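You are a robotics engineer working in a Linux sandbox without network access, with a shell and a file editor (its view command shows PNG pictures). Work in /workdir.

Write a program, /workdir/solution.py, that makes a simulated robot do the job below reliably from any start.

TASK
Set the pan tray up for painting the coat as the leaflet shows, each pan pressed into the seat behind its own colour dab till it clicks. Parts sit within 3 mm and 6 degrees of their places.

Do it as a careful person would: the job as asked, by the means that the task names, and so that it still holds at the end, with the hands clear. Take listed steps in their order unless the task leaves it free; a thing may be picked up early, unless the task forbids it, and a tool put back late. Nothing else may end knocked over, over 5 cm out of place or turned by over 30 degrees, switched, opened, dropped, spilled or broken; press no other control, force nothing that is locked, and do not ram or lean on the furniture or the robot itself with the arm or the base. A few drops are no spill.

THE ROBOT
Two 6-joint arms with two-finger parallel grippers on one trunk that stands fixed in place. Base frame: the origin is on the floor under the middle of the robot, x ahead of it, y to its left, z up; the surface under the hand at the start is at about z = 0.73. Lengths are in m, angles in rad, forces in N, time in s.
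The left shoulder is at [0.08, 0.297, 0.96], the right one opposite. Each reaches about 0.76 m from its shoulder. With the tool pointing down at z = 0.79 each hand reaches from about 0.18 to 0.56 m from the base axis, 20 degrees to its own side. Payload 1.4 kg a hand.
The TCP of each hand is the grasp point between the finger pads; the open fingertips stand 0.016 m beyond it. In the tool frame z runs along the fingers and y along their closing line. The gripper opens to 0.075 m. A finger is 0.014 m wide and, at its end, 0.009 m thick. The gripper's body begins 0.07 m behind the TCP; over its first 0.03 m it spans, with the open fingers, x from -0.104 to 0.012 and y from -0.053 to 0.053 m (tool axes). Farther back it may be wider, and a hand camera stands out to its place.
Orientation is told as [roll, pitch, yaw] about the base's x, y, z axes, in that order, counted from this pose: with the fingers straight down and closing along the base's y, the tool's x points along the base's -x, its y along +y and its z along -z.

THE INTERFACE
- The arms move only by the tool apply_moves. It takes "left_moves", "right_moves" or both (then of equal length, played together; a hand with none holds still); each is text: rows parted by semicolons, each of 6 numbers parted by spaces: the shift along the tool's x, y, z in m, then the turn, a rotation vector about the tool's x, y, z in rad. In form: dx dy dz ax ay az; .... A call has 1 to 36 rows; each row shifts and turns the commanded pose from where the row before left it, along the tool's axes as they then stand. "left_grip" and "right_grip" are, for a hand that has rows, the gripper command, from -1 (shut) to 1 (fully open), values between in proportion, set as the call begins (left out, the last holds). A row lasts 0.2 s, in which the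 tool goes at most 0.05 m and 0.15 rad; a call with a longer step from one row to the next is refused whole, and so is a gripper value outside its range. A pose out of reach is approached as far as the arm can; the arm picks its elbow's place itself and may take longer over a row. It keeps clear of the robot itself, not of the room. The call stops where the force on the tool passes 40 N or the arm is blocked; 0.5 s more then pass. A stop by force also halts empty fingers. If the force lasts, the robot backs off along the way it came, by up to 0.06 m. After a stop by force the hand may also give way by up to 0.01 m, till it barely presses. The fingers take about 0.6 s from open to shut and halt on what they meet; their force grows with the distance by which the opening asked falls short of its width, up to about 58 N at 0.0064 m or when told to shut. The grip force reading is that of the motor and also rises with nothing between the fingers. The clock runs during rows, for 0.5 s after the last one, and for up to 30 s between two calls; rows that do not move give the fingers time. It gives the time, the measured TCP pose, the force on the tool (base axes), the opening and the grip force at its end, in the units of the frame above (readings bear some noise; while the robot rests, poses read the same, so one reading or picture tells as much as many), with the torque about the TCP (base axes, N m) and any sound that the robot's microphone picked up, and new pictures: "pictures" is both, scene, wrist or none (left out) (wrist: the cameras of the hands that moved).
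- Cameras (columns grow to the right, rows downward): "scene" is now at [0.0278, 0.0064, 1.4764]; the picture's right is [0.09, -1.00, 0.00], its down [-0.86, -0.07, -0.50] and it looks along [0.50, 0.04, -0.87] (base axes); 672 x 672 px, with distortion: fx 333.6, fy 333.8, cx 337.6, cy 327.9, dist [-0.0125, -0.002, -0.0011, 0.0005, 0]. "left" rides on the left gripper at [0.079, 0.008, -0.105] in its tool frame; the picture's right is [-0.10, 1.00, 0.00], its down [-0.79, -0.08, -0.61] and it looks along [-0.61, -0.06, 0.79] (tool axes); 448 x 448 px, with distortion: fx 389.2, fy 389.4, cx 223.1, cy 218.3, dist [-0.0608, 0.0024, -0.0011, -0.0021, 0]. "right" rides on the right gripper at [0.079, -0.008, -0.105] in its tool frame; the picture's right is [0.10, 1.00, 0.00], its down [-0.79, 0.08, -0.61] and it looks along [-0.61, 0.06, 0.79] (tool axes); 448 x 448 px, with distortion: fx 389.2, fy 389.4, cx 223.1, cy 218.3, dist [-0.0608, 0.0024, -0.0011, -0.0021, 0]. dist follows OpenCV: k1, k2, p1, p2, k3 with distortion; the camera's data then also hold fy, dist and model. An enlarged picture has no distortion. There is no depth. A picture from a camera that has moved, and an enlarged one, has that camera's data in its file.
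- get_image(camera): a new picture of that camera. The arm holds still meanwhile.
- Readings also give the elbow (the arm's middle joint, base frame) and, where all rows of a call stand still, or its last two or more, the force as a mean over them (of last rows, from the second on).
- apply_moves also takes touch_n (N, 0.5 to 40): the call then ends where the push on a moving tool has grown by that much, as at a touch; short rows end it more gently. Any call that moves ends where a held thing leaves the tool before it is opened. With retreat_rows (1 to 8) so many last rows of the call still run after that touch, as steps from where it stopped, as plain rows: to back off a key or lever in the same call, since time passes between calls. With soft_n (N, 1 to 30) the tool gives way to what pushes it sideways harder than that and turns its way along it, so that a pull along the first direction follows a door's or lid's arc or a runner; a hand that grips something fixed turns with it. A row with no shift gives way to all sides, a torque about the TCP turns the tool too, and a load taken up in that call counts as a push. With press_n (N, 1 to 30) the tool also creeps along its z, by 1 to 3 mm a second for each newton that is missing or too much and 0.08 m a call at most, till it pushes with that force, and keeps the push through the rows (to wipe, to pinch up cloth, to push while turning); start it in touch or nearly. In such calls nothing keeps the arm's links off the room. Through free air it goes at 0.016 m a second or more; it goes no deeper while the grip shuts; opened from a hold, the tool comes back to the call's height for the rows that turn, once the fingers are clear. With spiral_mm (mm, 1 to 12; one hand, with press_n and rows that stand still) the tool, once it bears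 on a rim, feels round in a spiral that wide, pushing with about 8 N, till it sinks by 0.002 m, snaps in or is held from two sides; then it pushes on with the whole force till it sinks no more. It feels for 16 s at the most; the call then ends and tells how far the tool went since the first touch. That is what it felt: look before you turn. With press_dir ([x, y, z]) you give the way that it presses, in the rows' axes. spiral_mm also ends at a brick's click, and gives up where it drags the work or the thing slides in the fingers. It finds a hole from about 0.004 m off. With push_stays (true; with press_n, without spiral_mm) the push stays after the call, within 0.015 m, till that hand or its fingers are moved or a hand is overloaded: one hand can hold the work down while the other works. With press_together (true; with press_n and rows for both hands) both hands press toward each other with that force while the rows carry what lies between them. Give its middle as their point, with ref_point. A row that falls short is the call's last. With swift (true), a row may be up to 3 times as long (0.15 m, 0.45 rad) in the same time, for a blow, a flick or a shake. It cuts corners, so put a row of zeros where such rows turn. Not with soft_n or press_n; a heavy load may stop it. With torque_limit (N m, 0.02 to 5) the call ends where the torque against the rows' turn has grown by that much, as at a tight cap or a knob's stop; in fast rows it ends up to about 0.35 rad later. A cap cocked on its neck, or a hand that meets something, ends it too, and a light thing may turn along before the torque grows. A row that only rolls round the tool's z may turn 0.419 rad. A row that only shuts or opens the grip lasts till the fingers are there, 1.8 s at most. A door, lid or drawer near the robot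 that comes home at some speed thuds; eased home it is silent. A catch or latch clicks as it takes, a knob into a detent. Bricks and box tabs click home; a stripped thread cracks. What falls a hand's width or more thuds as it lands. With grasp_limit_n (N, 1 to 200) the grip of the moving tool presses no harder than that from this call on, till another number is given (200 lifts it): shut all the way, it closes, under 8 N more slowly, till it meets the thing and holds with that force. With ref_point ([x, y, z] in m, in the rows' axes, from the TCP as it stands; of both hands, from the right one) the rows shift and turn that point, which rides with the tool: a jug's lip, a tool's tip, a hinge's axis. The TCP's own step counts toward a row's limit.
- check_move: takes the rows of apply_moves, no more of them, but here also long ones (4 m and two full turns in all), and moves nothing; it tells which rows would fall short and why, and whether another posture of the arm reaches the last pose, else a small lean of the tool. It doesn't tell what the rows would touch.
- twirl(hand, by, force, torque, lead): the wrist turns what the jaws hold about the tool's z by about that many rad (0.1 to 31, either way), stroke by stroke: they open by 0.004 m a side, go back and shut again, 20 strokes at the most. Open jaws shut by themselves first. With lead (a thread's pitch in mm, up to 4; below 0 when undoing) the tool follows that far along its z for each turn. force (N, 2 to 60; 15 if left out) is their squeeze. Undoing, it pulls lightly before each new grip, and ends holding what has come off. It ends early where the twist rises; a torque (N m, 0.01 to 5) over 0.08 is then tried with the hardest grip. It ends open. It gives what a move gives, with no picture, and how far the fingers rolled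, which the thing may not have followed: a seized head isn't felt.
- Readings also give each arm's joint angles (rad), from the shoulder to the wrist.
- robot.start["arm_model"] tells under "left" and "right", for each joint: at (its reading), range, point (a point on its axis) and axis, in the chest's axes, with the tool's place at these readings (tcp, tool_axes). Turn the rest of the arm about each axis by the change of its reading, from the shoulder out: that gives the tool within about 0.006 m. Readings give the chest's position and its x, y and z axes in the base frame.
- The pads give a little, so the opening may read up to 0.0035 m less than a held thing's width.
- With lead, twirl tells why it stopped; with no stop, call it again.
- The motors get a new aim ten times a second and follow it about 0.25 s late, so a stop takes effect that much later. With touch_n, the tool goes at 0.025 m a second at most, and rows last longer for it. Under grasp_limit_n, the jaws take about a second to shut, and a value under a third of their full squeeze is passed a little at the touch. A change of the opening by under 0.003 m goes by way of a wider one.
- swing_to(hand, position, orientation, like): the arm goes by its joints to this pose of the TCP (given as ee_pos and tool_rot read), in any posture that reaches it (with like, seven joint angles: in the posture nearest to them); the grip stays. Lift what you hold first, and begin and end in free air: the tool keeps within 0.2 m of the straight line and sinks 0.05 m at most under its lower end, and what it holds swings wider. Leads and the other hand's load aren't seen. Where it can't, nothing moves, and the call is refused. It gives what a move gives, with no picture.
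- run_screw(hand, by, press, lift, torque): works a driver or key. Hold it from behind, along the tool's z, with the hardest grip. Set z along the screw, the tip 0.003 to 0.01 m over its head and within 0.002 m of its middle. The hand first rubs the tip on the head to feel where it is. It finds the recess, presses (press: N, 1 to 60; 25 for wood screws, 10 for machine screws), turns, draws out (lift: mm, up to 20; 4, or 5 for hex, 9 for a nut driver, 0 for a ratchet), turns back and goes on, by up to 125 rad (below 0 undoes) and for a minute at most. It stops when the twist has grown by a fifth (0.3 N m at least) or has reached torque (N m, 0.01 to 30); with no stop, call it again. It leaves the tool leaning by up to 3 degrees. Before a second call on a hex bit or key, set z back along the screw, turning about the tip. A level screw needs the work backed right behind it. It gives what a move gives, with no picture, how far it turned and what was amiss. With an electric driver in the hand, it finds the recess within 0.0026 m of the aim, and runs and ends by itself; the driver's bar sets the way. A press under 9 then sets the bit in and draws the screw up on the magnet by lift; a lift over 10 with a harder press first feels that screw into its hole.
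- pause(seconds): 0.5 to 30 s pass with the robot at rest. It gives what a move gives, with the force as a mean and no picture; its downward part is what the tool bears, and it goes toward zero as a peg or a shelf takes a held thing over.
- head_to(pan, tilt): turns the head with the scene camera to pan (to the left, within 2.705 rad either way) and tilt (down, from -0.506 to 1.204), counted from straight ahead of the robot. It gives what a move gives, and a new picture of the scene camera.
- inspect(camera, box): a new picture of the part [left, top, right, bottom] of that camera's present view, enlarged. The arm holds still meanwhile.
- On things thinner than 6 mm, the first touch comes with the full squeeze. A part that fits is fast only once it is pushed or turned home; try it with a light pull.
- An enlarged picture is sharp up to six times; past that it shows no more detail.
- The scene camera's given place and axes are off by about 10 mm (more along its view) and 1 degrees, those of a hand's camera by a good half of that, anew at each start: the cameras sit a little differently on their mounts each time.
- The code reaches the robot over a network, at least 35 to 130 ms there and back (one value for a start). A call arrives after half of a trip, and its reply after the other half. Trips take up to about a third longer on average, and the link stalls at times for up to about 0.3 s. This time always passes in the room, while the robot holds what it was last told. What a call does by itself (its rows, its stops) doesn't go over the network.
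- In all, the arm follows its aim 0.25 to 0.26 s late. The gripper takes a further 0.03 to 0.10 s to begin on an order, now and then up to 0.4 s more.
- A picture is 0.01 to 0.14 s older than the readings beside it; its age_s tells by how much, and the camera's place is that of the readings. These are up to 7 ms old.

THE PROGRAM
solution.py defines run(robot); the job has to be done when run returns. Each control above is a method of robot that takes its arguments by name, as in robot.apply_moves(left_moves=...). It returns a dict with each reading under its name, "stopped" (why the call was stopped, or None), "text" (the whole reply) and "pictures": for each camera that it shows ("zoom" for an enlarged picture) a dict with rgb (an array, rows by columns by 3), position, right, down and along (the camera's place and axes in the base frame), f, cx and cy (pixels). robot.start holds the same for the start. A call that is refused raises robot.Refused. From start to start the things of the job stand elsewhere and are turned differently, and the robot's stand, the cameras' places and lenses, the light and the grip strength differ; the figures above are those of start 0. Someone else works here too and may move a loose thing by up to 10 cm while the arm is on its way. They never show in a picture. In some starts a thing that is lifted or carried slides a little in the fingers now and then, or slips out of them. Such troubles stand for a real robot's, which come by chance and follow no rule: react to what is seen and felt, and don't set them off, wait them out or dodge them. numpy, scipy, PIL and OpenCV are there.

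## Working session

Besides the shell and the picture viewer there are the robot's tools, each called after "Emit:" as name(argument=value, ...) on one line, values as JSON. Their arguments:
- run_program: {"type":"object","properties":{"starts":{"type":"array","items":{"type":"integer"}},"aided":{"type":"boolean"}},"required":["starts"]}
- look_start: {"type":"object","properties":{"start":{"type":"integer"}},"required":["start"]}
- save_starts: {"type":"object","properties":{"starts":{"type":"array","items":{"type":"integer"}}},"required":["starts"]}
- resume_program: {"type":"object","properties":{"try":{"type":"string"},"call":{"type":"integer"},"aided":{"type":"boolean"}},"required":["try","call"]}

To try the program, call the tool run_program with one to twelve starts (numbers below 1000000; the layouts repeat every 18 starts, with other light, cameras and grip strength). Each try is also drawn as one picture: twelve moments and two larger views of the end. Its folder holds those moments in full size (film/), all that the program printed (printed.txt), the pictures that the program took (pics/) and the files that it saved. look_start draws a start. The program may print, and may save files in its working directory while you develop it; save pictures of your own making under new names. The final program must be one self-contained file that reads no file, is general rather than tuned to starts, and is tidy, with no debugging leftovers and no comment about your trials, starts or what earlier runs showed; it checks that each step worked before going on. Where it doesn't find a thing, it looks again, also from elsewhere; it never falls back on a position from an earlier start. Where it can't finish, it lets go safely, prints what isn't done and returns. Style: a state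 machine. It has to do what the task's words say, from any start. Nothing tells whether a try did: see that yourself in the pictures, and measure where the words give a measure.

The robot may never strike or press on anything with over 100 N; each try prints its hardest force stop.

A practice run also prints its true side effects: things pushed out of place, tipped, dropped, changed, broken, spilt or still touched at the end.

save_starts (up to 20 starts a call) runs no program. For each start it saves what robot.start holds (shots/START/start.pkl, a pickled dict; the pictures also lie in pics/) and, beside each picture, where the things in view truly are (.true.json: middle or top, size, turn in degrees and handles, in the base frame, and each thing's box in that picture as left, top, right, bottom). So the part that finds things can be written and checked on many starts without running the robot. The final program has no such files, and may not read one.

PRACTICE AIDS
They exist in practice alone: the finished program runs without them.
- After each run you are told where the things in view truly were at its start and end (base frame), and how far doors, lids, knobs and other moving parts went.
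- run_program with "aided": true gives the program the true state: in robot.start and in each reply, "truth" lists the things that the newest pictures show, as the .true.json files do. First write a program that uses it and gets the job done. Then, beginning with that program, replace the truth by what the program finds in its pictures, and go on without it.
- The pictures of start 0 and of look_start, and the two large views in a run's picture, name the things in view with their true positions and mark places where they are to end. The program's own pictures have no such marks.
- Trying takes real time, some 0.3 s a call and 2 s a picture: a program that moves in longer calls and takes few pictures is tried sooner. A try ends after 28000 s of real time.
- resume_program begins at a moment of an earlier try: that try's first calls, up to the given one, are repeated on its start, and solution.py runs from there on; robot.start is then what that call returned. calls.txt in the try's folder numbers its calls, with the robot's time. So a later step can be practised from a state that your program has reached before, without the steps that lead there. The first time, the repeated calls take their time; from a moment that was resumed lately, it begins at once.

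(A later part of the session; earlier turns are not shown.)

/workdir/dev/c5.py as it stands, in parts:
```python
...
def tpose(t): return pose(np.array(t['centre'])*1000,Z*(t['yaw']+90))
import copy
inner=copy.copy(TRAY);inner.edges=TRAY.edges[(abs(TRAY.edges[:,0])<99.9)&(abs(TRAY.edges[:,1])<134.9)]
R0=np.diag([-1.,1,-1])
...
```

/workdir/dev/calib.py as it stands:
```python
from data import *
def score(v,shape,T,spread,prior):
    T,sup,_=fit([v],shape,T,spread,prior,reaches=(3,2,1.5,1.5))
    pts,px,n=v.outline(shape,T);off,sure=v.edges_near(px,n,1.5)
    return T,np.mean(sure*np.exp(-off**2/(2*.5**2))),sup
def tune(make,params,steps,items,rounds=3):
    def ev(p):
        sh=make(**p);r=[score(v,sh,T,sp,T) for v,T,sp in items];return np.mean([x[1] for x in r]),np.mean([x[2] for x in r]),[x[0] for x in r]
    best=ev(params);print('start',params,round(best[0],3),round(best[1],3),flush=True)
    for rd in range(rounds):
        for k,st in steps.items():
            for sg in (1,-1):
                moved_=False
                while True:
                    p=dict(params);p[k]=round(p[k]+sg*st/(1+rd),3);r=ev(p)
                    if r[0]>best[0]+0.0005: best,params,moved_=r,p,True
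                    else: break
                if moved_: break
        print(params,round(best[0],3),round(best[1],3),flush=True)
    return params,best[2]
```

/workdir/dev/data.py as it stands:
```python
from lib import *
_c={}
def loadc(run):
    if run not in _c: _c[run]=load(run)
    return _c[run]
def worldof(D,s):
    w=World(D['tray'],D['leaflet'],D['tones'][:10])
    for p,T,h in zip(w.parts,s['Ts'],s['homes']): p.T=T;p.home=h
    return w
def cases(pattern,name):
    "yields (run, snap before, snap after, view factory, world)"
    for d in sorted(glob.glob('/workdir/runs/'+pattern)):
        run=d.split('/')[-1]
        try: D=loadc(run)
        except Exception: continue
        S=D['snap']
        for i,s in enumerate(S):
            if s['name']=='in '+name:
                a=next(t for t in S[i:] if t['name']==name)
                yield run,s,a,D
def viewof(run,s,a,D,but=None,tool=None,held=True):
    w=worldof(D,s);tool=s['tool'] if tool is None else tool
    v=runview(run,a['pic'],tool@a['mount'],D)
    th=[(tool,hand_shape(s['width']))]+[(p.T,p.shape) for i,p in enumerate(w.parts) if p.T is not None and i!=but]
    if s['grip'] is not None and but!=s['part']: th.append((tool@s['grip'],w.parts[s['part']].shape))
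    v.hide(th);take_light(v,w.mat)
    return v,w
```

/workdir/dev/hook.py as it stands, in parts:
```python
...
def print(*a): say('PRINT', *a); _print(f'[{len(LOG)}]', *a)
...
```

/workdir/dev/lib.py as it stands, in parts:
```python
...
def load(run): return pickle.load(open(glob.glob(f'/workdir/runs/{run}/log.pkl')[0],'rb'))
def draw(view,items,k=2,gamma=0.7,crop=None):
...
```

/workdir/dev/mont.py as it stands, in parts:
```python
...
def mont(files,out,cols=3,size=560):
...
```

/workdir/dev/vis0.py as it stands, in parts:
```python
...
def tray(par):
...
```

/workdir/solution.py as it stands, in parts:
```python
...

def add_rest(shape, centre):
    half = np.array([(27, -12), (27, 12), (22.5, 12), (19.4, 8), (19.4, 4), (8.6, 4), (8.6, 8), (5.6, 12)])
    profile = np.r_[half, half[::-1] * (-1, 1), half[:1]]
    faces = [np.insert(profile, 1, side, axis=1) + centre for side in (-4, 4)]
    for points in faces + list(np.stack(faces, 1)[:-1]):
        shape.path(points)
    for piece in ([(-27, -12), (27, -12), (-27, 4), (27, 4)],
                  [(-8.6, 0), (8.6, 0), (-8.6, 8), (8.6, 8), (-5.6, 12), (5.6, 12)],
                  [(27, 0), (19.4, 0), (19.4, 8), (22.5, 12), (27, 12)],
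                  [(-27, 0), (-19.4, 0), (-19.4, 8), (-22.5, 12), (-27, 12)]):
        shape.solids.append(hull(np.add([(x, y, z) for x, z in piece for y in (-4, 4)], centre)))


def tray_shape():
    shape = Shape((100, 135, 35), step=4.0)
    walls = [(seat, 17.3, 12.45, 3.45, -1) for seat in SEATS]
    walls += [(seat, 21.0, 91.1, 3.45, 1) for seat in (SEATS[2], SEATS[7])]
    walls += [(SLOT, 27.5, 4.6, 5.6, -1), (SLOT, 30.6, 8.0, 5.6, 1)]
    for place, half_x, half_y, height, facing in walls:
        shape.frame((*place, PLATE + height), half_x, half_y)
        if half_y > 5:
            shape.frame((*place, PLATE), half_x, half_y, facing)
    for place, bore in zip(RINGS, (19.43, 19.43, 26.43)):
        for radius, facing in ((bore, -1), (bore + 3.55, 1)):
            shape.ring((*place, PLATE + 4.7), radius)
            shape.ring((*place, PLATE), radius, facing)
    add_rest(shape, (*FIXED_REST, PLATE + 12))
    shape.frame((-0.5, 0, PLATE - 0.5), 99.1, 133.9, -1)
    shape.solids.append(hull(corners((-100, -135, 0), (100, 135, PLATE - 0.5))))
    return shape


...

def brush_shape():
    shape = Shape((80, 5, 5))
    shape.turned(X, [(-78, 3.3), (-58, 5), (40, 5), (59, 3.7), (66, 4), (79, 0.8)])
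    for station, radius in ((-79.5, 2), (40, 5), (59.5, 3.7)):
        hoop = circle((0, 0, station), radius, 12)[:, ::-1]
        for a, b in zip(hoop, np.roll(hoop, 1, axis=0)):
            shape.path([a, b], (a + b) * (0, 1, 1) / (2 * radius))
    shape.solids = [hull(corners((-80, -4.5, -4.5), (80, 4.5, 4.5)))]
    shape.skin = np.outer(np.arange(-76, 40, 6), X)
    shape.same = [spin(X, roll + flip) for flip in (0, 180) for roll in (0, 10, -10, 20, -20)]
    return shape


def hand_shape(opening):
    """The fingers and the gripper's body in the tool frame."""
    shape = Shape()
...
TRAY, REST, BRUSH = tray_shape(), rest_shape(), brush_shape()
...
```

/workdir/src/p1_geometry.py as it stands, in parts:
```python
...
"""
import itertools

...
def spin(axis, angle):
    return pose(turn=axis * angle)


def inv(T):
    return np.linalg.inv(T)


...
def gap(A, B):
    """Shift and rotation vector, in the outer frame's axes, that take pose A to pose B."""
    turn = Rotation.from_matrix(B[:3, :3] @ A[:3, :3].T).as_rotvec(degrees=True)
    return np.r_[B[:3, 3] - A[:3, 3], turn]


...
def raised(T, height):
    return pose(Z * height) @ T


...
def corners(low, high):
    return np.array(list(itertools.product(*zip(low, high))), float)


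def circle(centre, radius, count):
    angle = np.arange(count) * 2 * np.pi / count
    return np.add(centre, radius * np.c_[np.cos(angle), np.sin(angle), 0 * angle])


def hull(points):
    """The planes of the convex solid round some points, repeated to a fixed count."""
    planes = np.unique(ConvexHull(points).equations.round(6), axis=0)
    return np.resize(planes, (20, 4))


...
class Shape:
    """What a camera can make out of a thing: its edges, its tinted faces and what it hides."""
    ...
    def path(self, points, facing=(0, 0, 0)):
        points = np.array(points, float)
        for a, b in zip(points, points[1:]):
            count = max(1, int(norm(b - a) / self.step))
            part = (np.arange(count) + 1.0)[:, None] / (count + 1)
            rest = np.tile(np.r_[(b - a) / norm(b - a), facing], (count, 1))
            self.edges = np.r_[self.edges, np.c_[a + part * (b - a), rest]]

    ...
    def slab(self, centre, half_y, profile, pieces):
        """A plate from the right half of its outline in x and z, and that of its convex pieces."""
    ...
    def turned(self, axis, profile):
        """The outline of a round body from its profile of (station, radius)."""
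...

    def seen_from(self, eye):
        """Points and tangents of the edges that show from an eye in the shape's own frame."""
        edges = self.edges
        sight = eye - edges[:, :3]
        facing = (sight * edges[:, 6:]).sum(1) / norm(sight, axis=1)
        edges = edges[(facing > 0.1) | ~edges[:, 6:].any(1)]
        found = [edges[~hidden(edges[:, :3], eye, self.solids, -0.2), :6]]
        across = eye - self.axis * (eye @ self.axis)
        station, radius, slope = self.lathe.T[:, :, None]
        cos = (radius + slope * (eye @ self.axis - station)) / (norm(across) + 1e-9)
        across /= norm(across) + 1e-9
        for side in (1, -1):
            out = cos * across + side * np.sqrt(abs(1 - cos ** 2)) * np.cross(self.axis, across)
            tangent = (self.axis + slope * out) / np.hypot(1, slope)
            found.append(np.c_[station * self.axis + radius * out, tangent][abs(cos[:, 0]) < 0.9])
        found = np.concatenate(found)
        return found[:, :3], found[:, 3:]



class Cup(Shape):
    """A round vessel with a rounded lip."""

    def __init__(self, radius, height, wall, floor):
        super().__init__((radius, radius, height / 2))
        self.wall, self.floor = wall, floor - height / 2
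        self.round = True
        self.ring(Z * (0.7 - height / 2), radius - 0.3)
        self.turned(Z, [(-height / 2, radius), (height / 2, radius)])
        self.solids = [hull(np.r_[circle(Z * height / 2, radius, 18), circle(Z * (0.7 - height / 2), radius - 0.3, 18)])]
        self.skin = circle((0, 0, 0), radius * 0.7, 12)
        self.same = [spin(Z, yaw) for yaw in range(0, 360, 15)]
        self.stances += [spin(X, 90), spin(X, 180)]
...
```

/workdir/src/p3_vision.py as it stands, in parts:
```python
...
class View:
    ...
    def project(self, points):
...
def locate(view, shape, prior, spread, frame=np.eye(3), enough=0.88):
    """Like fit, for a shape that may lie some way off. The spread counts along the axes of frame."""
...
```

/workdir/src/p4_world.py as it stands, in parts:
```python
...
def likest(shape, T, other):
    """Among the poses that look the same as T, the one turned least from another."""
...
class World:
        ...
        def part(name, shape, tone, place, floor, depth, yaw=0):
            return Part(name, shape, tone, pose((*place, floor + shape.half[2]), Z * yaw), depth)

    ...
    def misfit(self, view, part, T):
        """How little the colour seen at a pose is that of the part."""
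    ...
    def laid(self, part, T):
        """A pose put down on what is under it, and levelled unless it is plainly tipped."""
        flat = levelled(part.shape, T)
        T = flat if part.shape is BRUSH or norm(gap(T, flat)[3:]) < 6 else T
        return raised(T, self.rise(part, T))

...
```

View /workdir/start0/pics/000_scene.png

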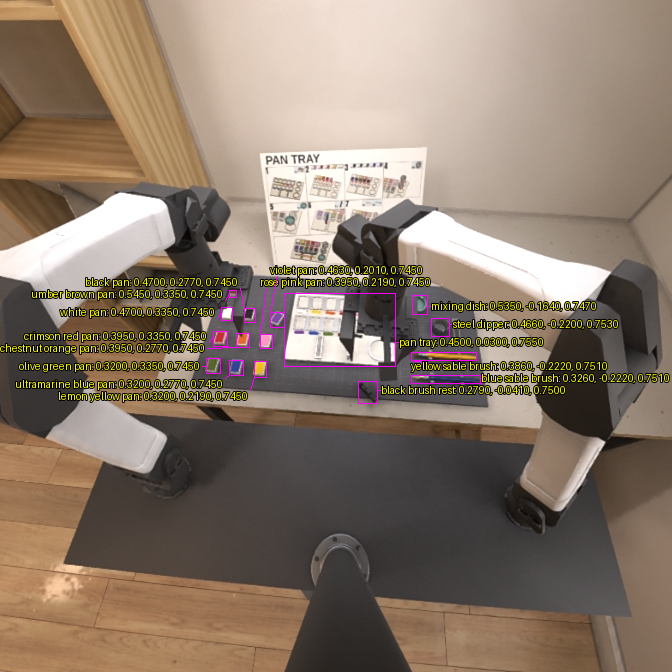

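```bash
cd /workdir; python3 - <<'E'
import re
p='src/p2_shapes.py';s=open(p).read()
old=s[s.index("def add_rest"):s.index("def tray_shape")]
new='''def add_rest(shape, centre):
    outer, inner = [(26.9, 11.4), (22.35, 11.4), (19.4, 7.6), (19.4, 3.6)], [(8.6, 3.6), (8.6, 7.6), (5.75, 11.4)]
    shape.slab(centre, 3.9, [(26.9, -12)] + outer + inner,
               [[(0, -12), (26.9, -12), (26.9, 3.6)], [(0, 3.6)] + inner, [(26.9, 3.6)] + outer])


'''
s=s.replace(old,new)
old=s[s.index("def brush_shape"):s.index("def stands_shape")]
new='''def brush_shape():
    shape = Shape((80, 5, 5))
    butt = [(-77 - 3 * np.cos(angle), 3.1 * np.sin(angle)) for angle in np.linspace(0, np.pi / 2, 9)]
    shape.turned(X, butt + [(-58, 5), (40, 5), (59, 3.7), (66, 4), (79, 0.8)])
    for station, radius in ((40, 5), (59.5, 3.7)):
        hoop = circle((0, 0, station), radius, 20)[:, ::-1]
        for a, b in zip(hoop, np.roll(hoop, 1, axis=0)):
            shape.path([a, b], (a + b) * (0, 1, 1) / (2 * radius))
    shape.solids = [hull(corners((-76, -3, -3), (76, 3, 3)))]
    shape.skin = np.outer(np.arange(-76, 40, 6), X)
    shape.same = [spin(X, roll + flip) for flip in (0, 180) for roll in (0, 10, -10, 20, -20)]
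    return shape


'''
s=s.replace(old,new)
open(p,'w').write(s)
E
cd dev; cat t11.py; OMP_NUM_THREADS=1 python3 - <<'E'
from data import *
D=load('014_start0')
for n,k,r in D['log']:
    if n=='get_image': print(list(r.keys()),r['text'][:600]);break
for i,(n,k,r) in enumerate(D['log']):
    if r.get('heard'): print(i,n,r['heard'],end='; ')
E
```

```text
from calib import *
mode=sys.argv[1];items=[]
def rims(w,p):
    R=Shape();R.solids=[hull(corners((-100,-135,0),(100,135,PLATE+p.depth)))];return (w.tray,R)
if mode=='rest':
    for run,s,a,D in cases('014*','take_bearing'):
        if (run=='014_start0' and a['pic'] in (365,413)) or (run=='014_start6' and (a['pic'] in (506,676) or 735<a['pic']<830)):
            v,w=viewof(run,a,a,D,but=13);p=w.parts[13]
            if fit([v],TRAY,w.tray,(1,1,1,.3,.3,.3),reaches=(1.5,))[1]<0.8: continue
            v.blocks.append((inv(v.camera)@w.tray,rims(w,p)[1]))
            if len(v.outline(REST,p.goal)[0])>60: items.append((v,p.goal,(.3,.3,.05,.5,.05,.3)))
    print(len(items))
    def make(L=27,top=12,t=22.5,n=19.4,c=8,f=4,m=8.6,mt=5.6,d=4):
        s=Shape((27,4,12));s.slab((0,0,0),d,[(L,-12),(L,top),(t,top),(n,c),(n,f),(m,f),(m,c),(mt,top)],[[(0,-12),(L,-12),(L,f)],[(0,0),(m,0),(m,c),(mt,top)],[(L,0),(n,0),(n,c),(t,top),(L,top)]]);return s
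    p,Ts=tune(make,dict(L=27,top=12,t=22.5,n=19.4,c=8,f=4,m=8.6,mt=5.6,d=4),dict(L=.2,top=.3,t=.3,n=.3,c=.4,f=.4,m=.3,mt=.3,d=.1),items)
    for (v,T,_) in items: print(gap(T,fit([v],make(**p),T,(3,3,3,4,4,4))[0]),gap(T,fit([v],REST,T,(3,3,3,4,4,4))[0]))
else:
    for run,s,a,D in cases('014*','spot'):
        if a['part']==14 and a['Ts'][14] is not None and a['Ts'][14][2,3]<755:
            v,w=viewof(run,a,a,D);T=locate(v,STANDS,w.mat,(8,8,5,1.5,1.5,1.5))[0]
            v,w=viewof(run,a,a,D,tool=w.mat@inv(T)@a['tool'],but=14);v.blocks=v.blocks[:1]
            for x in (-124,-64):
                B=w.mat@pose((x,-252,13),Z*90);B,sup,_=locate(v,BRUSH,B,(1,3,.1,.1,.1,.5));print(run,a['pic'],x,round(sup,2),(inv(w.mat)@B)[:3,3]);items.append((v,B,(.5,1,.1,.1,.1,.3)))
    ims=[]
    for v,B,_ in items:
        for st in (-70,60):
            c=v.project(apply(B,np.array([(st,0,0)])))[0]
            if (c>20).all() and (c<428).all() and len(ims)<8: ims.append(draw(v,[(BRUSH,B)],k=5,crop=(*c,50)))
    mont(ims,'/tmp/a.png',4,450)
['stopped', 'text', 'taken', 'pictures'] taken
33 apply_moves snap; 67 apply_moves snap; 96 apply_moves snap; 131 apply_moves snap; 
```

```bash
cd /workdir/dev; cat > t12.py <<'E'
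from data import *
SP=(10,10,6,1.7,1.7,1.7)
def find(view,part,T,reach):
    lying=locate(view,part.look,T,(reach,reach,.1,.1,.1,3))
    free=locate(view,part.look,T,(reach,reach,4,5,5,5))
    return lying,free
ims=[]
for run,s,a,D in cases('014*',sys.argv[1]):
    k=s['part']
    if sys.argv[1]=='spot' and k==14 and s['Ts'][14] is not None and s['Ts'][14][2,3]<755:
        v,w=viewof(run,s,a,D);T,sup,sd=locate(v,STANDS,w.mat,SP)
        tool=w.mat@inv(T)@s['tool']
        v,w=viewof(run,s,a,D,tool=tool,but=14);p=w.parts[14]
        L,F=find(v,p,w.laid(p,p.T),5)
        print(run,a['pic'],'stands',round(sup,2),'d',gap(s['tool'],tool).round(1),'lying',round(L[1],2),(inv(w.mat)@L[0])[:3,3],'free',round(F[1],2),gap(L[0],F[0]).round(1))
    if sys.argv[1]=='check' and s['leg']['last']:
        v,w=viewof(run,s,a,D);T,sup,sd=locate(v,TRAY,w.tray,SP)
        tool=w.tray@inv(T)@s['tool']
        v,w=viewof(run,s,a,D,tool=tool,but=k);p=w.parts[k]
        v.blocks.append((inv(v.camera)@raised(w.tray,p.depth),TRAY))
        G=likest(p.shape,p.goal,s['leg']['end'])
        L,F=find(v,p,G,2)
        print(run[4:],a['pic'],k,'tray',round(sup,2),'lying',round(L[1],2),gap(G,L[0])[[0,1,5]].round(1),'free',round(F[1],2),gap(G,F[0]).round(1),'mis',round(w.misfit(v,p,L[0]),1))
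        if k>9: ims.append(draw(v,[(p.look,L[0]),(p.look,F[0])],k=2,crop=(*v.project(G[:3,3]),110)))
if ims: mont(ims[:20],'/tmp/a.png',5,400)
E
export OMP_NUM_THREADS=1; python3 t12.py spot > /tmp/o1 & python3 t12.py check; wait; cat /tmp/o1
```

```text
start0 42 0 tray 0.84 lying 0.93 [0.1 1.  0.2] free 0.96 [ 0.1  0.2 -1.4 -1.3 -0.2  0.3] mis 1.2
start0 76 1 tray 0.84 lying 0.94 [ 0.2  1.1 -0. ] free 0.89 [ 0.1 -0.  -1.   3.7  0.5 -0.3] mis 2.2
start0 105 3 tray 0.95 lying 0.88 [-1.1  0.2  0.3] free 0.91 [ 0.5  0.1 -0.9 -0.2  1.3  0.2] mis 1.0
start0 140 5 tray 0.91 lying 0.93 [-0.9 -0.4 -0.4] free 0.89 [ 0.2 -0.5 -1.2  0.1  3.5 -0.5] mis 1.0
start0 244 11 tray 0.86 lying 0.63 [ 0.7 -0.2  0. ] free 0.74 [ 1.3 -0.8  2.6  0.4  1.2  0. ] mis 0.9
start0 283 12 tray 0.88 lying 0.63 [0.4 1.  0. ] free 0.81 [ 1.7 -0.1  2.5 -1.8 -4.9  0.2] mis 0.8
start0 328 12 tray 0.89 lying 0.77 [0.5 0.4 0. ] free 0.85 [ 0.7 -0.1  0.6 -2.2 -0.7 -0. ] mis 0.9
start0 365 13 tray 0.91 lying 0.88 [-0.1  0.3 -0. ] free 0.89 [ 0.3  0.2 -0.6 -0.4 -0.6  0. ] mis 1.2
start0 413 13 tray 0.92 lying 0.91 [ 0.3 -0.1  0.3] free 0.93 [ 1.  -0.3 -1.1 -0.6 -1.   0.3] mis 1.2
start0 589 14 tray 0.91 lying 0.67 [-0.7  0.3  0.1] free 0.8 [-0.4  2.3 -2.2  0.2  3.9  0.2] mis 0.8
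start0 636 14 tray 0.92 lying 0.7 [ 1.4  0.8 -1.7] free 0.92 [ 0.5  3.1 -7.7 -7.3 -1.5 -0.8] mis 0.7
start2 83 0 tray 0.9 lying 0.7 [-0.4 -0.8 -0.2] free 0.92 [ 0.  -0.2 -3.3 -3.9 -0.9 -0.8] mis 0.9
start2 134 1 tray 0.82 lying 0.95 [-0.1 -0.7  0.6] free 0.97 [-0.1  0.2 -1.3  1.2 -0.1  0.6] mis 2.7
start2 160 3 tray 0.84 lying 0.85 [-0.2 -0.9  0. ] free 0.97 [ 0.1  0.4 -3.3  1.   0.9  0.5] mis 1.3
start2 190 5 tray 0.93 lying 0.91 [-1.  -0.5  0.1] free 0.9 [ 0.5 -0.6 -1.5  0.2  2.8  0. ] mis 0.6
start2 250 11 tray 0.85 lying 0.7 [-2.4  0.3  0. ] free 0.76 [ 0.   0.7  5.5  2.1 -7.3  0. ] mis 0.6
start2 348 12 tray 0.73 lying 0.82 [ 0.1 -0.7  0. ] free 0.91 [ 0.4 -0.2  0.3  1.5 -1.3 -0. ] mis 0.4
start2 402 14 tray 0.88 lying 0.63 [ 0.4  4.1 -0. ] free 0.87 [ 0.8 -1.7 -6.7 -7.8  6.2 -0.8] mis 0.8
start6 48 0 tray 0.91 lying 0.81 [-0.3 -0.9 -0.2] free 0.97 [-0.3  0.4 -2.9 -0.2  0.3 -0.2] mis 0.5
start6 161 1 tray 0.97 lying 0.92 [-1.4 -0.   0.6] free 0.89 [ 0.5 -0.1 -1.  -0.4  1.4  0.7] mis 1.2
start6 193 3 tray 0.86 lying 0.88 [ 0.5 -0.  -0.3] free 0.98 [-0.2 -0.4  3.5 -2.9  3.2  0.2] mis 1.7
start6 224 5 tray 0.88 lying 0.97 [0.2 0.7 0.2] free 0.98 [ 0.1  0.1 -0.7  4.7  0.8 -0.1] mis 0.6
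start6 261 11 tray 0.93 lying 0.76 [ 0.4 -0.2  0. ] free 0.81 [ 0.2  0.2  1.6  0.1 -1.1  0. ] mis 0.6
start6 437 12 tray 0.8 lying 0.84 [ 0.4 -0.3 -0. ] free 0.88 [ 0.4 -0.3 -0.1  1.2 -0.6 -0.1] mis 0.8
start6 506 13 tray 0.91 lying 0.65 [ 2.3  0.3 -0.8] free 0.83 [-1.7  0.3  4.5  0.7  7.5 -0.6] mis 0.9
start6 676 13 tray 0.9 lying 0.86 [ 0.3  0.2 -0.2] free 0.88 [-0.6  0.3  1.4  0.1  0.9 -0.4] mis 0.5
start6 739 13 tray 0.91 lying 0.83 [ 0.3 -0.1  0.3] free 0.84 [-0.1 -0.3  0.6 -1.4  0.2  0.2] mis 0.7
start6 778 14 tray 0.95 lying 0.89 [ 0.6  1.5 -0.1] free 0.96 [ 0.7  2.2 -0.8  0.6 -6.4 -0.1] mis 0.6
start6 822 14 tray 0.9 lying 0.81 [ 0.3 -3.9 -0.4] free 0.84 [ 0.4 -4.1 -2.2  2.1 -0.1 -0.2] mis 0.8
start6 905 14 tray 0.89 lying 0.84 [ 0.4 -0.5  0.2] free 0.91 [ 0.3 -1.8 -3.2 -1.3  0.1  0.2] mis 0.9
start6 956 14 tray 0.89 lying 0.82 [ 0.7 -0.7 -0.1] free 0.89 [ 0.6 -2.1 -2.9 -0.9 -0.7 -0. ] mis 0.9
start6 1023 14 tray 0.86 lying 0.82 [-0.2 -1.8 -0.1] free 0.91 [-0.4 -2.8 -2.5 -0.6 -2.2 -0. ] mis 0.7
start6 1082 14 tray 0.86 lying 0.82 [ 0.5 -5.  -0.1] free 0.84 [ 0.5 -4.9 -2.4  3.  -0.4 -0. ] mis 1.0
start6 1133 14 tray 0.85 lying 0.75 [ 0.3 -0.5  0.2] free 0.75 [ 0.3 -1.5 -3.2 -1.7 -0.   0.1] mis 1.0
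014_start0 553 stands 0.77 d [ 1.   4.3  0.8  1.8 -0.  -0. ] lying 0.83 [-123.26 -249.11   13.  ] free 0.84 [ 0.1 -0.4  0.7 -0.4 -0.   0. ]
014_start0 555 stands 0.77 d [ 1.3  0.9  0.8  0.7 -0.1  0. ] lying 0.82 [-123.26 -249.37   13.  ] free 0.81 [-0.1  1.8 -1.1 -1.  -0.  -0. ]
014_start2 363 stands 0.67 d [-0.7  4.1 -5.3  0.6  0.5 -0.5] lying 0.91 [-123.76 -247.76   13.  ] free 0.94 [ 0.3 -2.4 -3.5 -2.3 -0.2 -0.3]
014_start2 366 stands 0.76 d [ 2.3  3.5 -3.9 -0.4  0.5 -0.6] lying 0.8 [-123.7  -248.09   12.99] free 0.91 [ 0.3 -1.9 -2.8 -1.7  0.4 -0.3]
014_start6 742 stands 0.79 d [ 1.   2.   1.3  0.1 -1.1  0. ] lying 0.93 [-123.28 -249.15   13.  ] free 0.88 [-0.5  3.5 -4.6  1.8 -0.1 -0.3]
014_start6 745 stands 0.8 d [ 0.1  1.9  1.1 -0.  -1.2  0.1] lying 0.9 [-123.35 -249.24   13.  ] free 0.89 [ 0.  -0.1  0.   0.   0.  -0. ]
```

View /tmp/a.png

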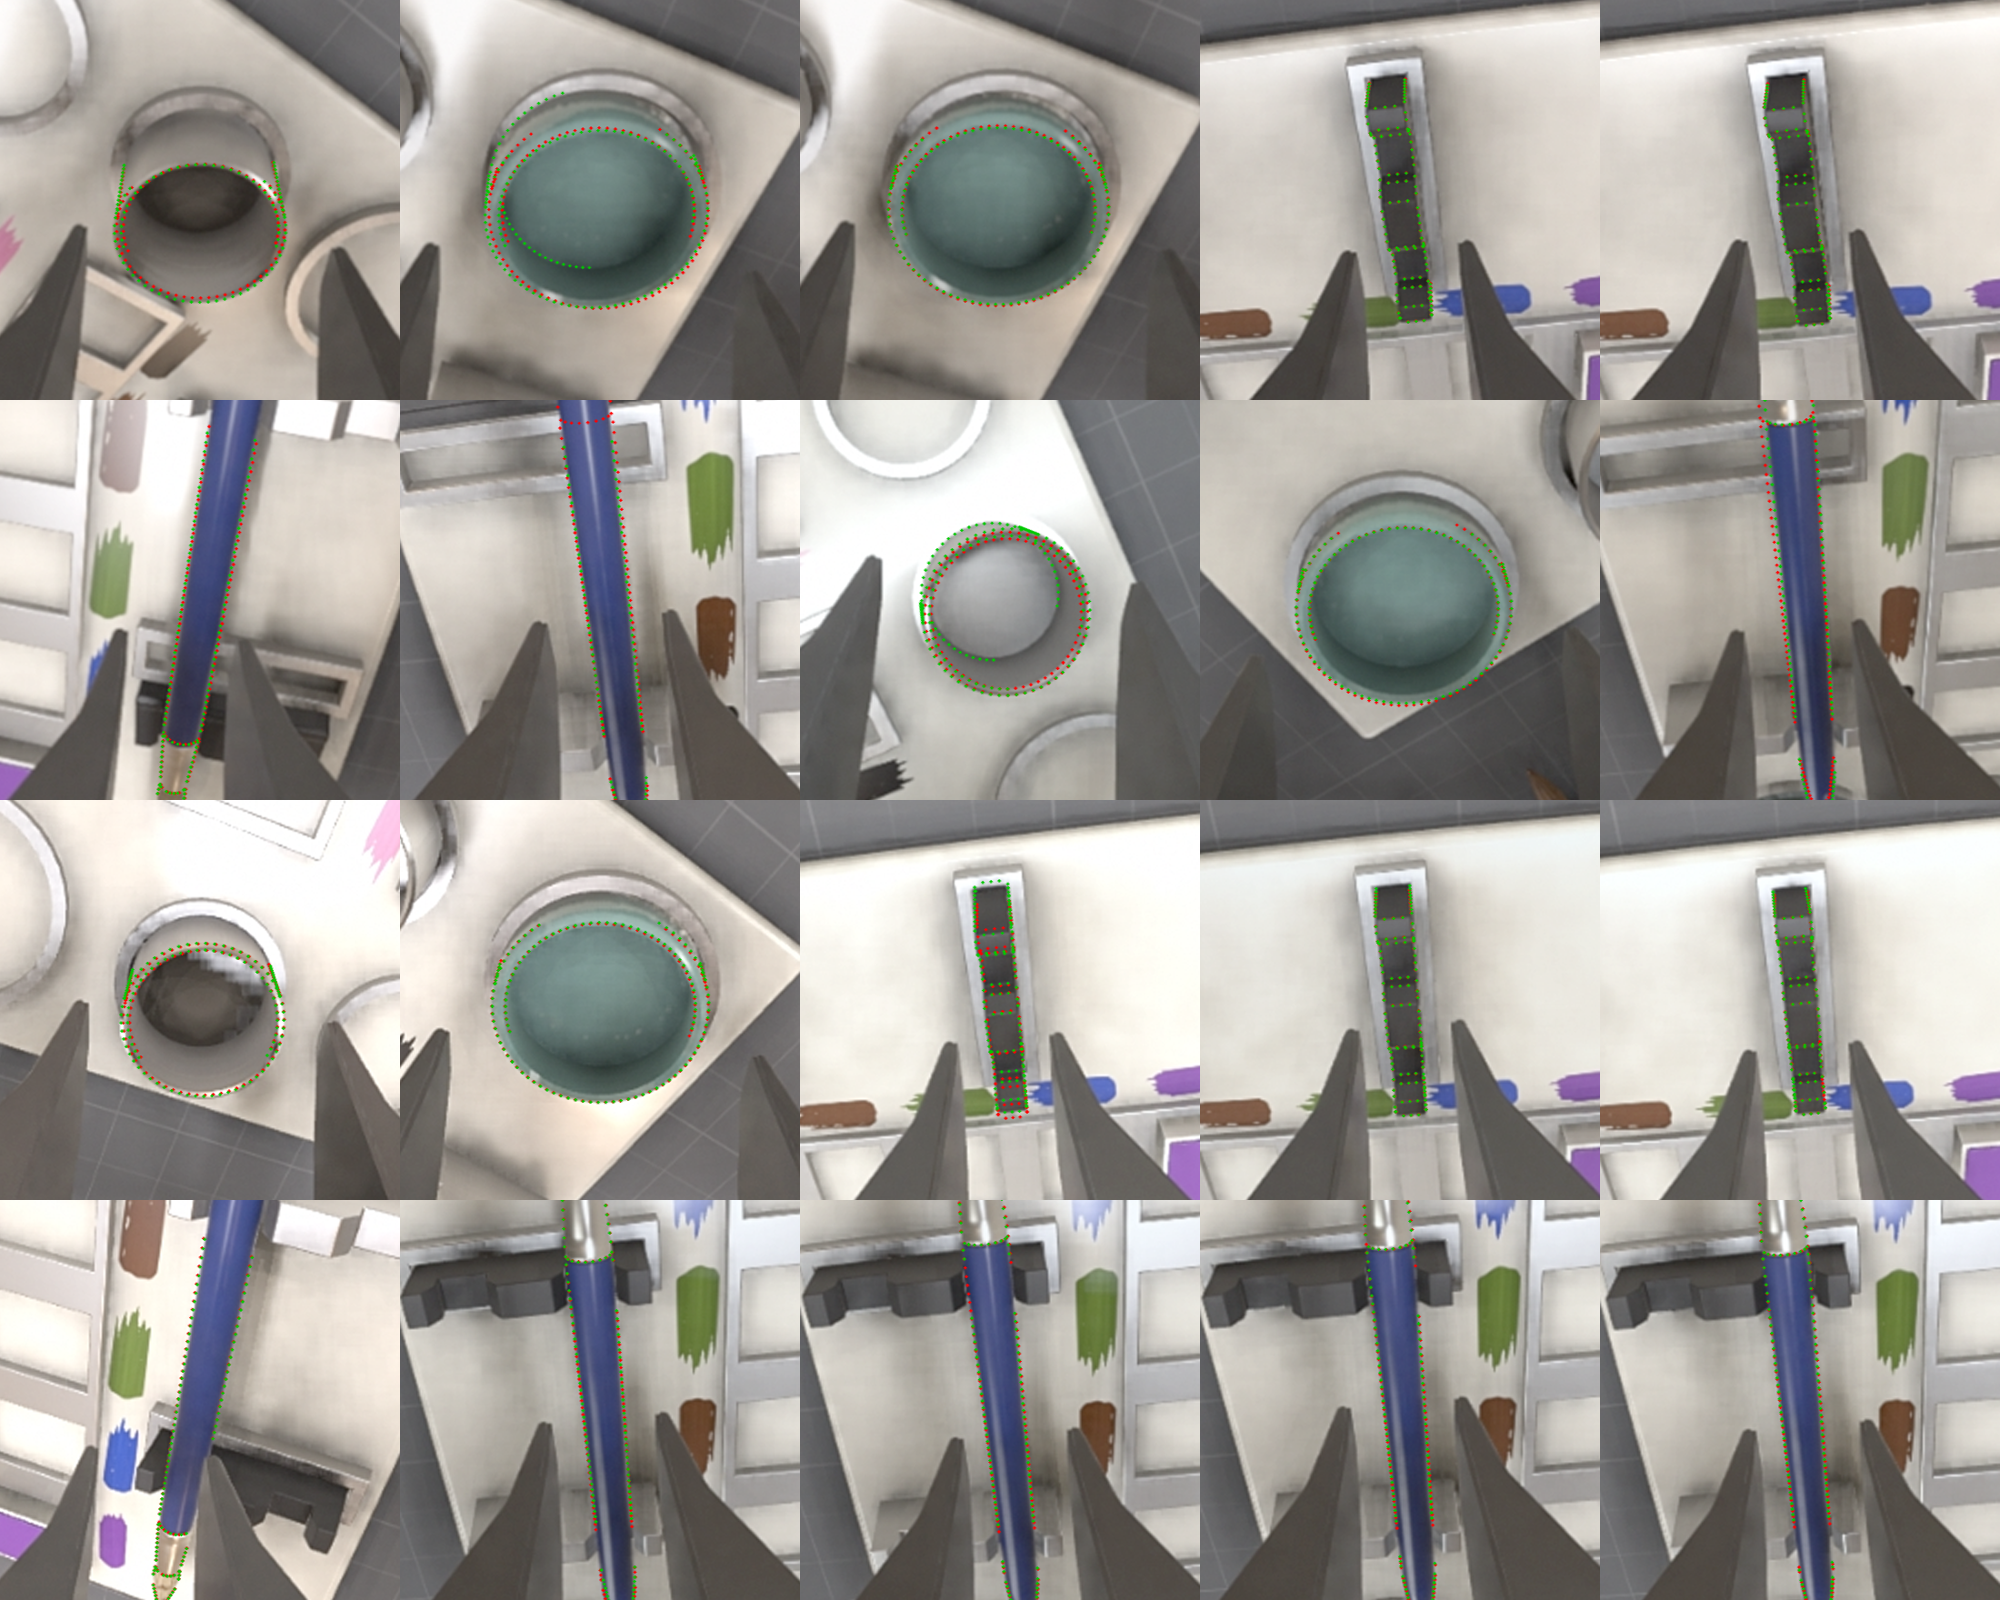

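```bash
cd /workdir; python3 - <<'E'
p='src/p1_geometry.py';s=open(p).read()
s=s.replace('''    def seen_from(self, eye):
        """Points and tangents''','''    def sunk(self, depth):
        """The same shape with its foot hidden in a seat."""
        shape = copy.copy(self)
        shape.edges = self.edges[self.edges[:, 2] > depth - self.half[2]]
        return shape

    def seen_from(self, eye):
        """Points and tangents''').replace("import itertools","import copy\nimport itertools").replace("\n\n\n\nclass Cup","\n\n\nclass Cup")
open(p,'w').write(s)
E
cd dev; cat > t12.py <<'E'
from data import *
SP=(10,10,6,1.7,1.7,1.7)
ims=[]
for run,s,a,D in cases('014*','check'):
    k=s['part']
    if s['leg']['last'] and k<14:
        v,w=viewof(run,s,a,D);T,sup,sd=locate(v,TRAY,w.tray,SP)
        tool=w.tray@inv(T)@s['tool']
        v,w=viewof(run,s,a,D,tool=tool,but=k);p=w.parts[k]
        G=likest(p.shape,p.goal,s['leg']['end']);look=p.look.sunk(p.depth)
        L=locate(v,look,G,(2,2,.1,.1,.1,3));F=locate(v,look,G,(2,2,4,5,5,5))
        print(run[4:],a['pic'],k,'tray',round(sup,2),sd[:3],'lying',round(L[1],2),gap(G,L[0])[[0,1,5]].round(1),'free',round(F[1],2),gap(G,F[0]).round(1),F[2][2].round(1))
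        if k==3 or k==11: ims+=[draw(v,[(look,L[0])],k=4,crop=(*v.project(G[:3,3]),75)),draw(v,[(TRAY,w.tray)],k=2,crop=(*v.project(G[:3,3]),150))]
if ims: mont(ims[:20],'/tmp/a.png',4,450)
E
export OMP_NUM_THREADS=1; python3 t12.py
```

```text
start0 42 0 tray 0.84 [0.08 0.14 0.14] lying 0.93 [0.1 1.  0.2] free 0.94 [ 0.1  0.2 -1.4 -1.2 -0.2  0.3] 0.6
start0 76 1 tray 0.84 [0.06 0.11 0.1 ] lying 0.94 [ 0.2  1.1 -0. ] free 0.89 [ 0.1 -0.  -1.   3.7  0.5 -0.3] 0.5
start0 105 3 tray 0.95 [0.12 0.11 0.2 ] lying 0.88 [-1.1  0.2  0.3] free 0.91 [ 0.5  0.1 -0.9 -0.2  1.3  0.2] 0.5
start0 140 5 tray 0.91 [0.18 0.12 0.29] lying 0.93 [-0.9 -0.4 -0.4] free 0.9 [ 0.2 -0.4 -1.1  0.2  3.5 -0.5] 0.7
start0 244 11 tray 0.86 [0.06 0.07 0.09] lying 0.6 [-0.   1.4 -0. ] free 0.74 [ 0.9 -0.2  1.8  1.3  0.7  0. ] 0.5
start0 283 12 tray 0.88 [0.06 0.09 0.13] lying 0.54 [ 0.4  0.9 -0. ] free 0.75 [ 1.8 -0.2  2.7 -1.8 -4.9  0.1] 0.4
start0 328 12 tray 0.89 [0.06 0.11 0.15] lying 0.68 [0.5 0.3 0. ] free 0.73 [ 0.7  0.2  0.5 -1.3 -0.5  0. ] 0.4
start0 365 13 tray 0.91 [0.09 0.05 0.09] lying 0.88 [-0.1  0.3 -0.1] free 0.88 [ 0.4  0.3 -0.7 -0.3 -0.7  0. ] 1.1
start0 413 13 tray 0.92 [0.09 0.05 0.08] lying 0.9 [ 0.3 -0.1  0.3] free 0.93 [ 1.  -0.3 -1.1 -0.7 -1.   0.3] 1.1
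start2 83 0 tray 0.9 [0.12 0.1  0.43] lying 0.7 [-0.4 -0.8 -0.2] free 0.92 [ 0.  -0.2 -3.3 -4.  -0.9 -0.7] 0.7
start2 134 1 tray 0.82 [0.09 0.1  0.25] lying 0.95 [-0.1 -0.7  0.6] free 0.96 [-0.1  0.1 -1.2  1.1 -0.1  0.6] 0.6
start2 160 3 tray 0.84 [0.06 0.09 0.15] lying 0.85 [-0.2 -0.9  0. ] free 0.96 [ 0.1  0.4 -3.2  1.   0.5  0.3] 0.7
start2 190 5 tray 0.93 [0.14 0.07 0.21] lying 0.91 [-1.  -0.5  0.1] free 0.9 [ 0.5 -0.6 -1.5  0.2  2.8  0. ] 0.7
start2 250 11 tray 0.85 [0.09 0.09 0.37] lying 0.58 [-2.3  0.3  0. ] free 0.81 [ 0.   0.6  5.1  2.3 -8.5  0. ] 0.5
start2 348 12 tray 0.73 [0.15 0.1  0.41] lying 0.75 [ 0.4 -0.2 -0.8] free 0.85 [ 0.4 -0.3  0.2  1.3 -1.1 -0. ] 0.4
start6 48 0 tray 0.91 [0.13 0.11 0.49] lying 0.81 [-0.3 -0.9 -0.2] free 0.96 [-0.3  0.4 -2.9 -0.3  0.3 -0.2] 0.8
start6 161 1 tray 0.97 [0.15 0.12 0.22] lying 0.92 [-1.4 -0.   0.6] free 0.89 [ 0.5 -0.1 -1.  -0.4  1.4  0.7] 0.5
start6 193 3 tray 0.86 [0.05 0.07 0.19] lying 0.88 [ 0.5 -0.  -0.3] free 0.94 [-0.1 -0.2  3.3 -1.2  1.5  0.1] 0.7
start6 224 5 tray 0.88 [0.08 0.1  0.13] lying 0.97 [0.2 0.7 0.2] free 0.98 [ 0.1  0.1 -0.7  4.7  0.8 -0.1] 0.6
start6 261 11 tray 0.93 [0.08 0.06 0.28] lying 0.75 [ 0.5 -0.5  0. ] free 0.85 [ 0.1  0.1  1.7 -0.4 -0.6  0.1] 0.5
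start6 437 12 tray 0.8 [0.08 0.13 0.17] lying 0.74 [ 0.4 -0.2 -0. ] free 0.78 [ 0.3  0.1 -0.2 -1.  -0.2  0. ] 0.4
start6 506 13 tray 0.91 [0.09 0.05 0.09] lying 0.63 [ 0.3  0.3 -0.8] free 0.84 [-0.9  0.2  3.5  0.4  7.3 -0.6] 1.6
start6 676 13 tray 0.9 [0.09 0.05 0.09] lying 0.86 [ 0.3  0.2 -0.3] free 0.88 [-0.6  0.3  1.4  0.1  0.9 -0.3] 1.4
start6 739 13 tray 0.91 [0.09 0.05 0.09] lying 0.82 [ 0.3 -0.1  0.3] free 0.84 [-0.1 -0.3  0.6 -1.4  0.2  0.2] 1.6
```

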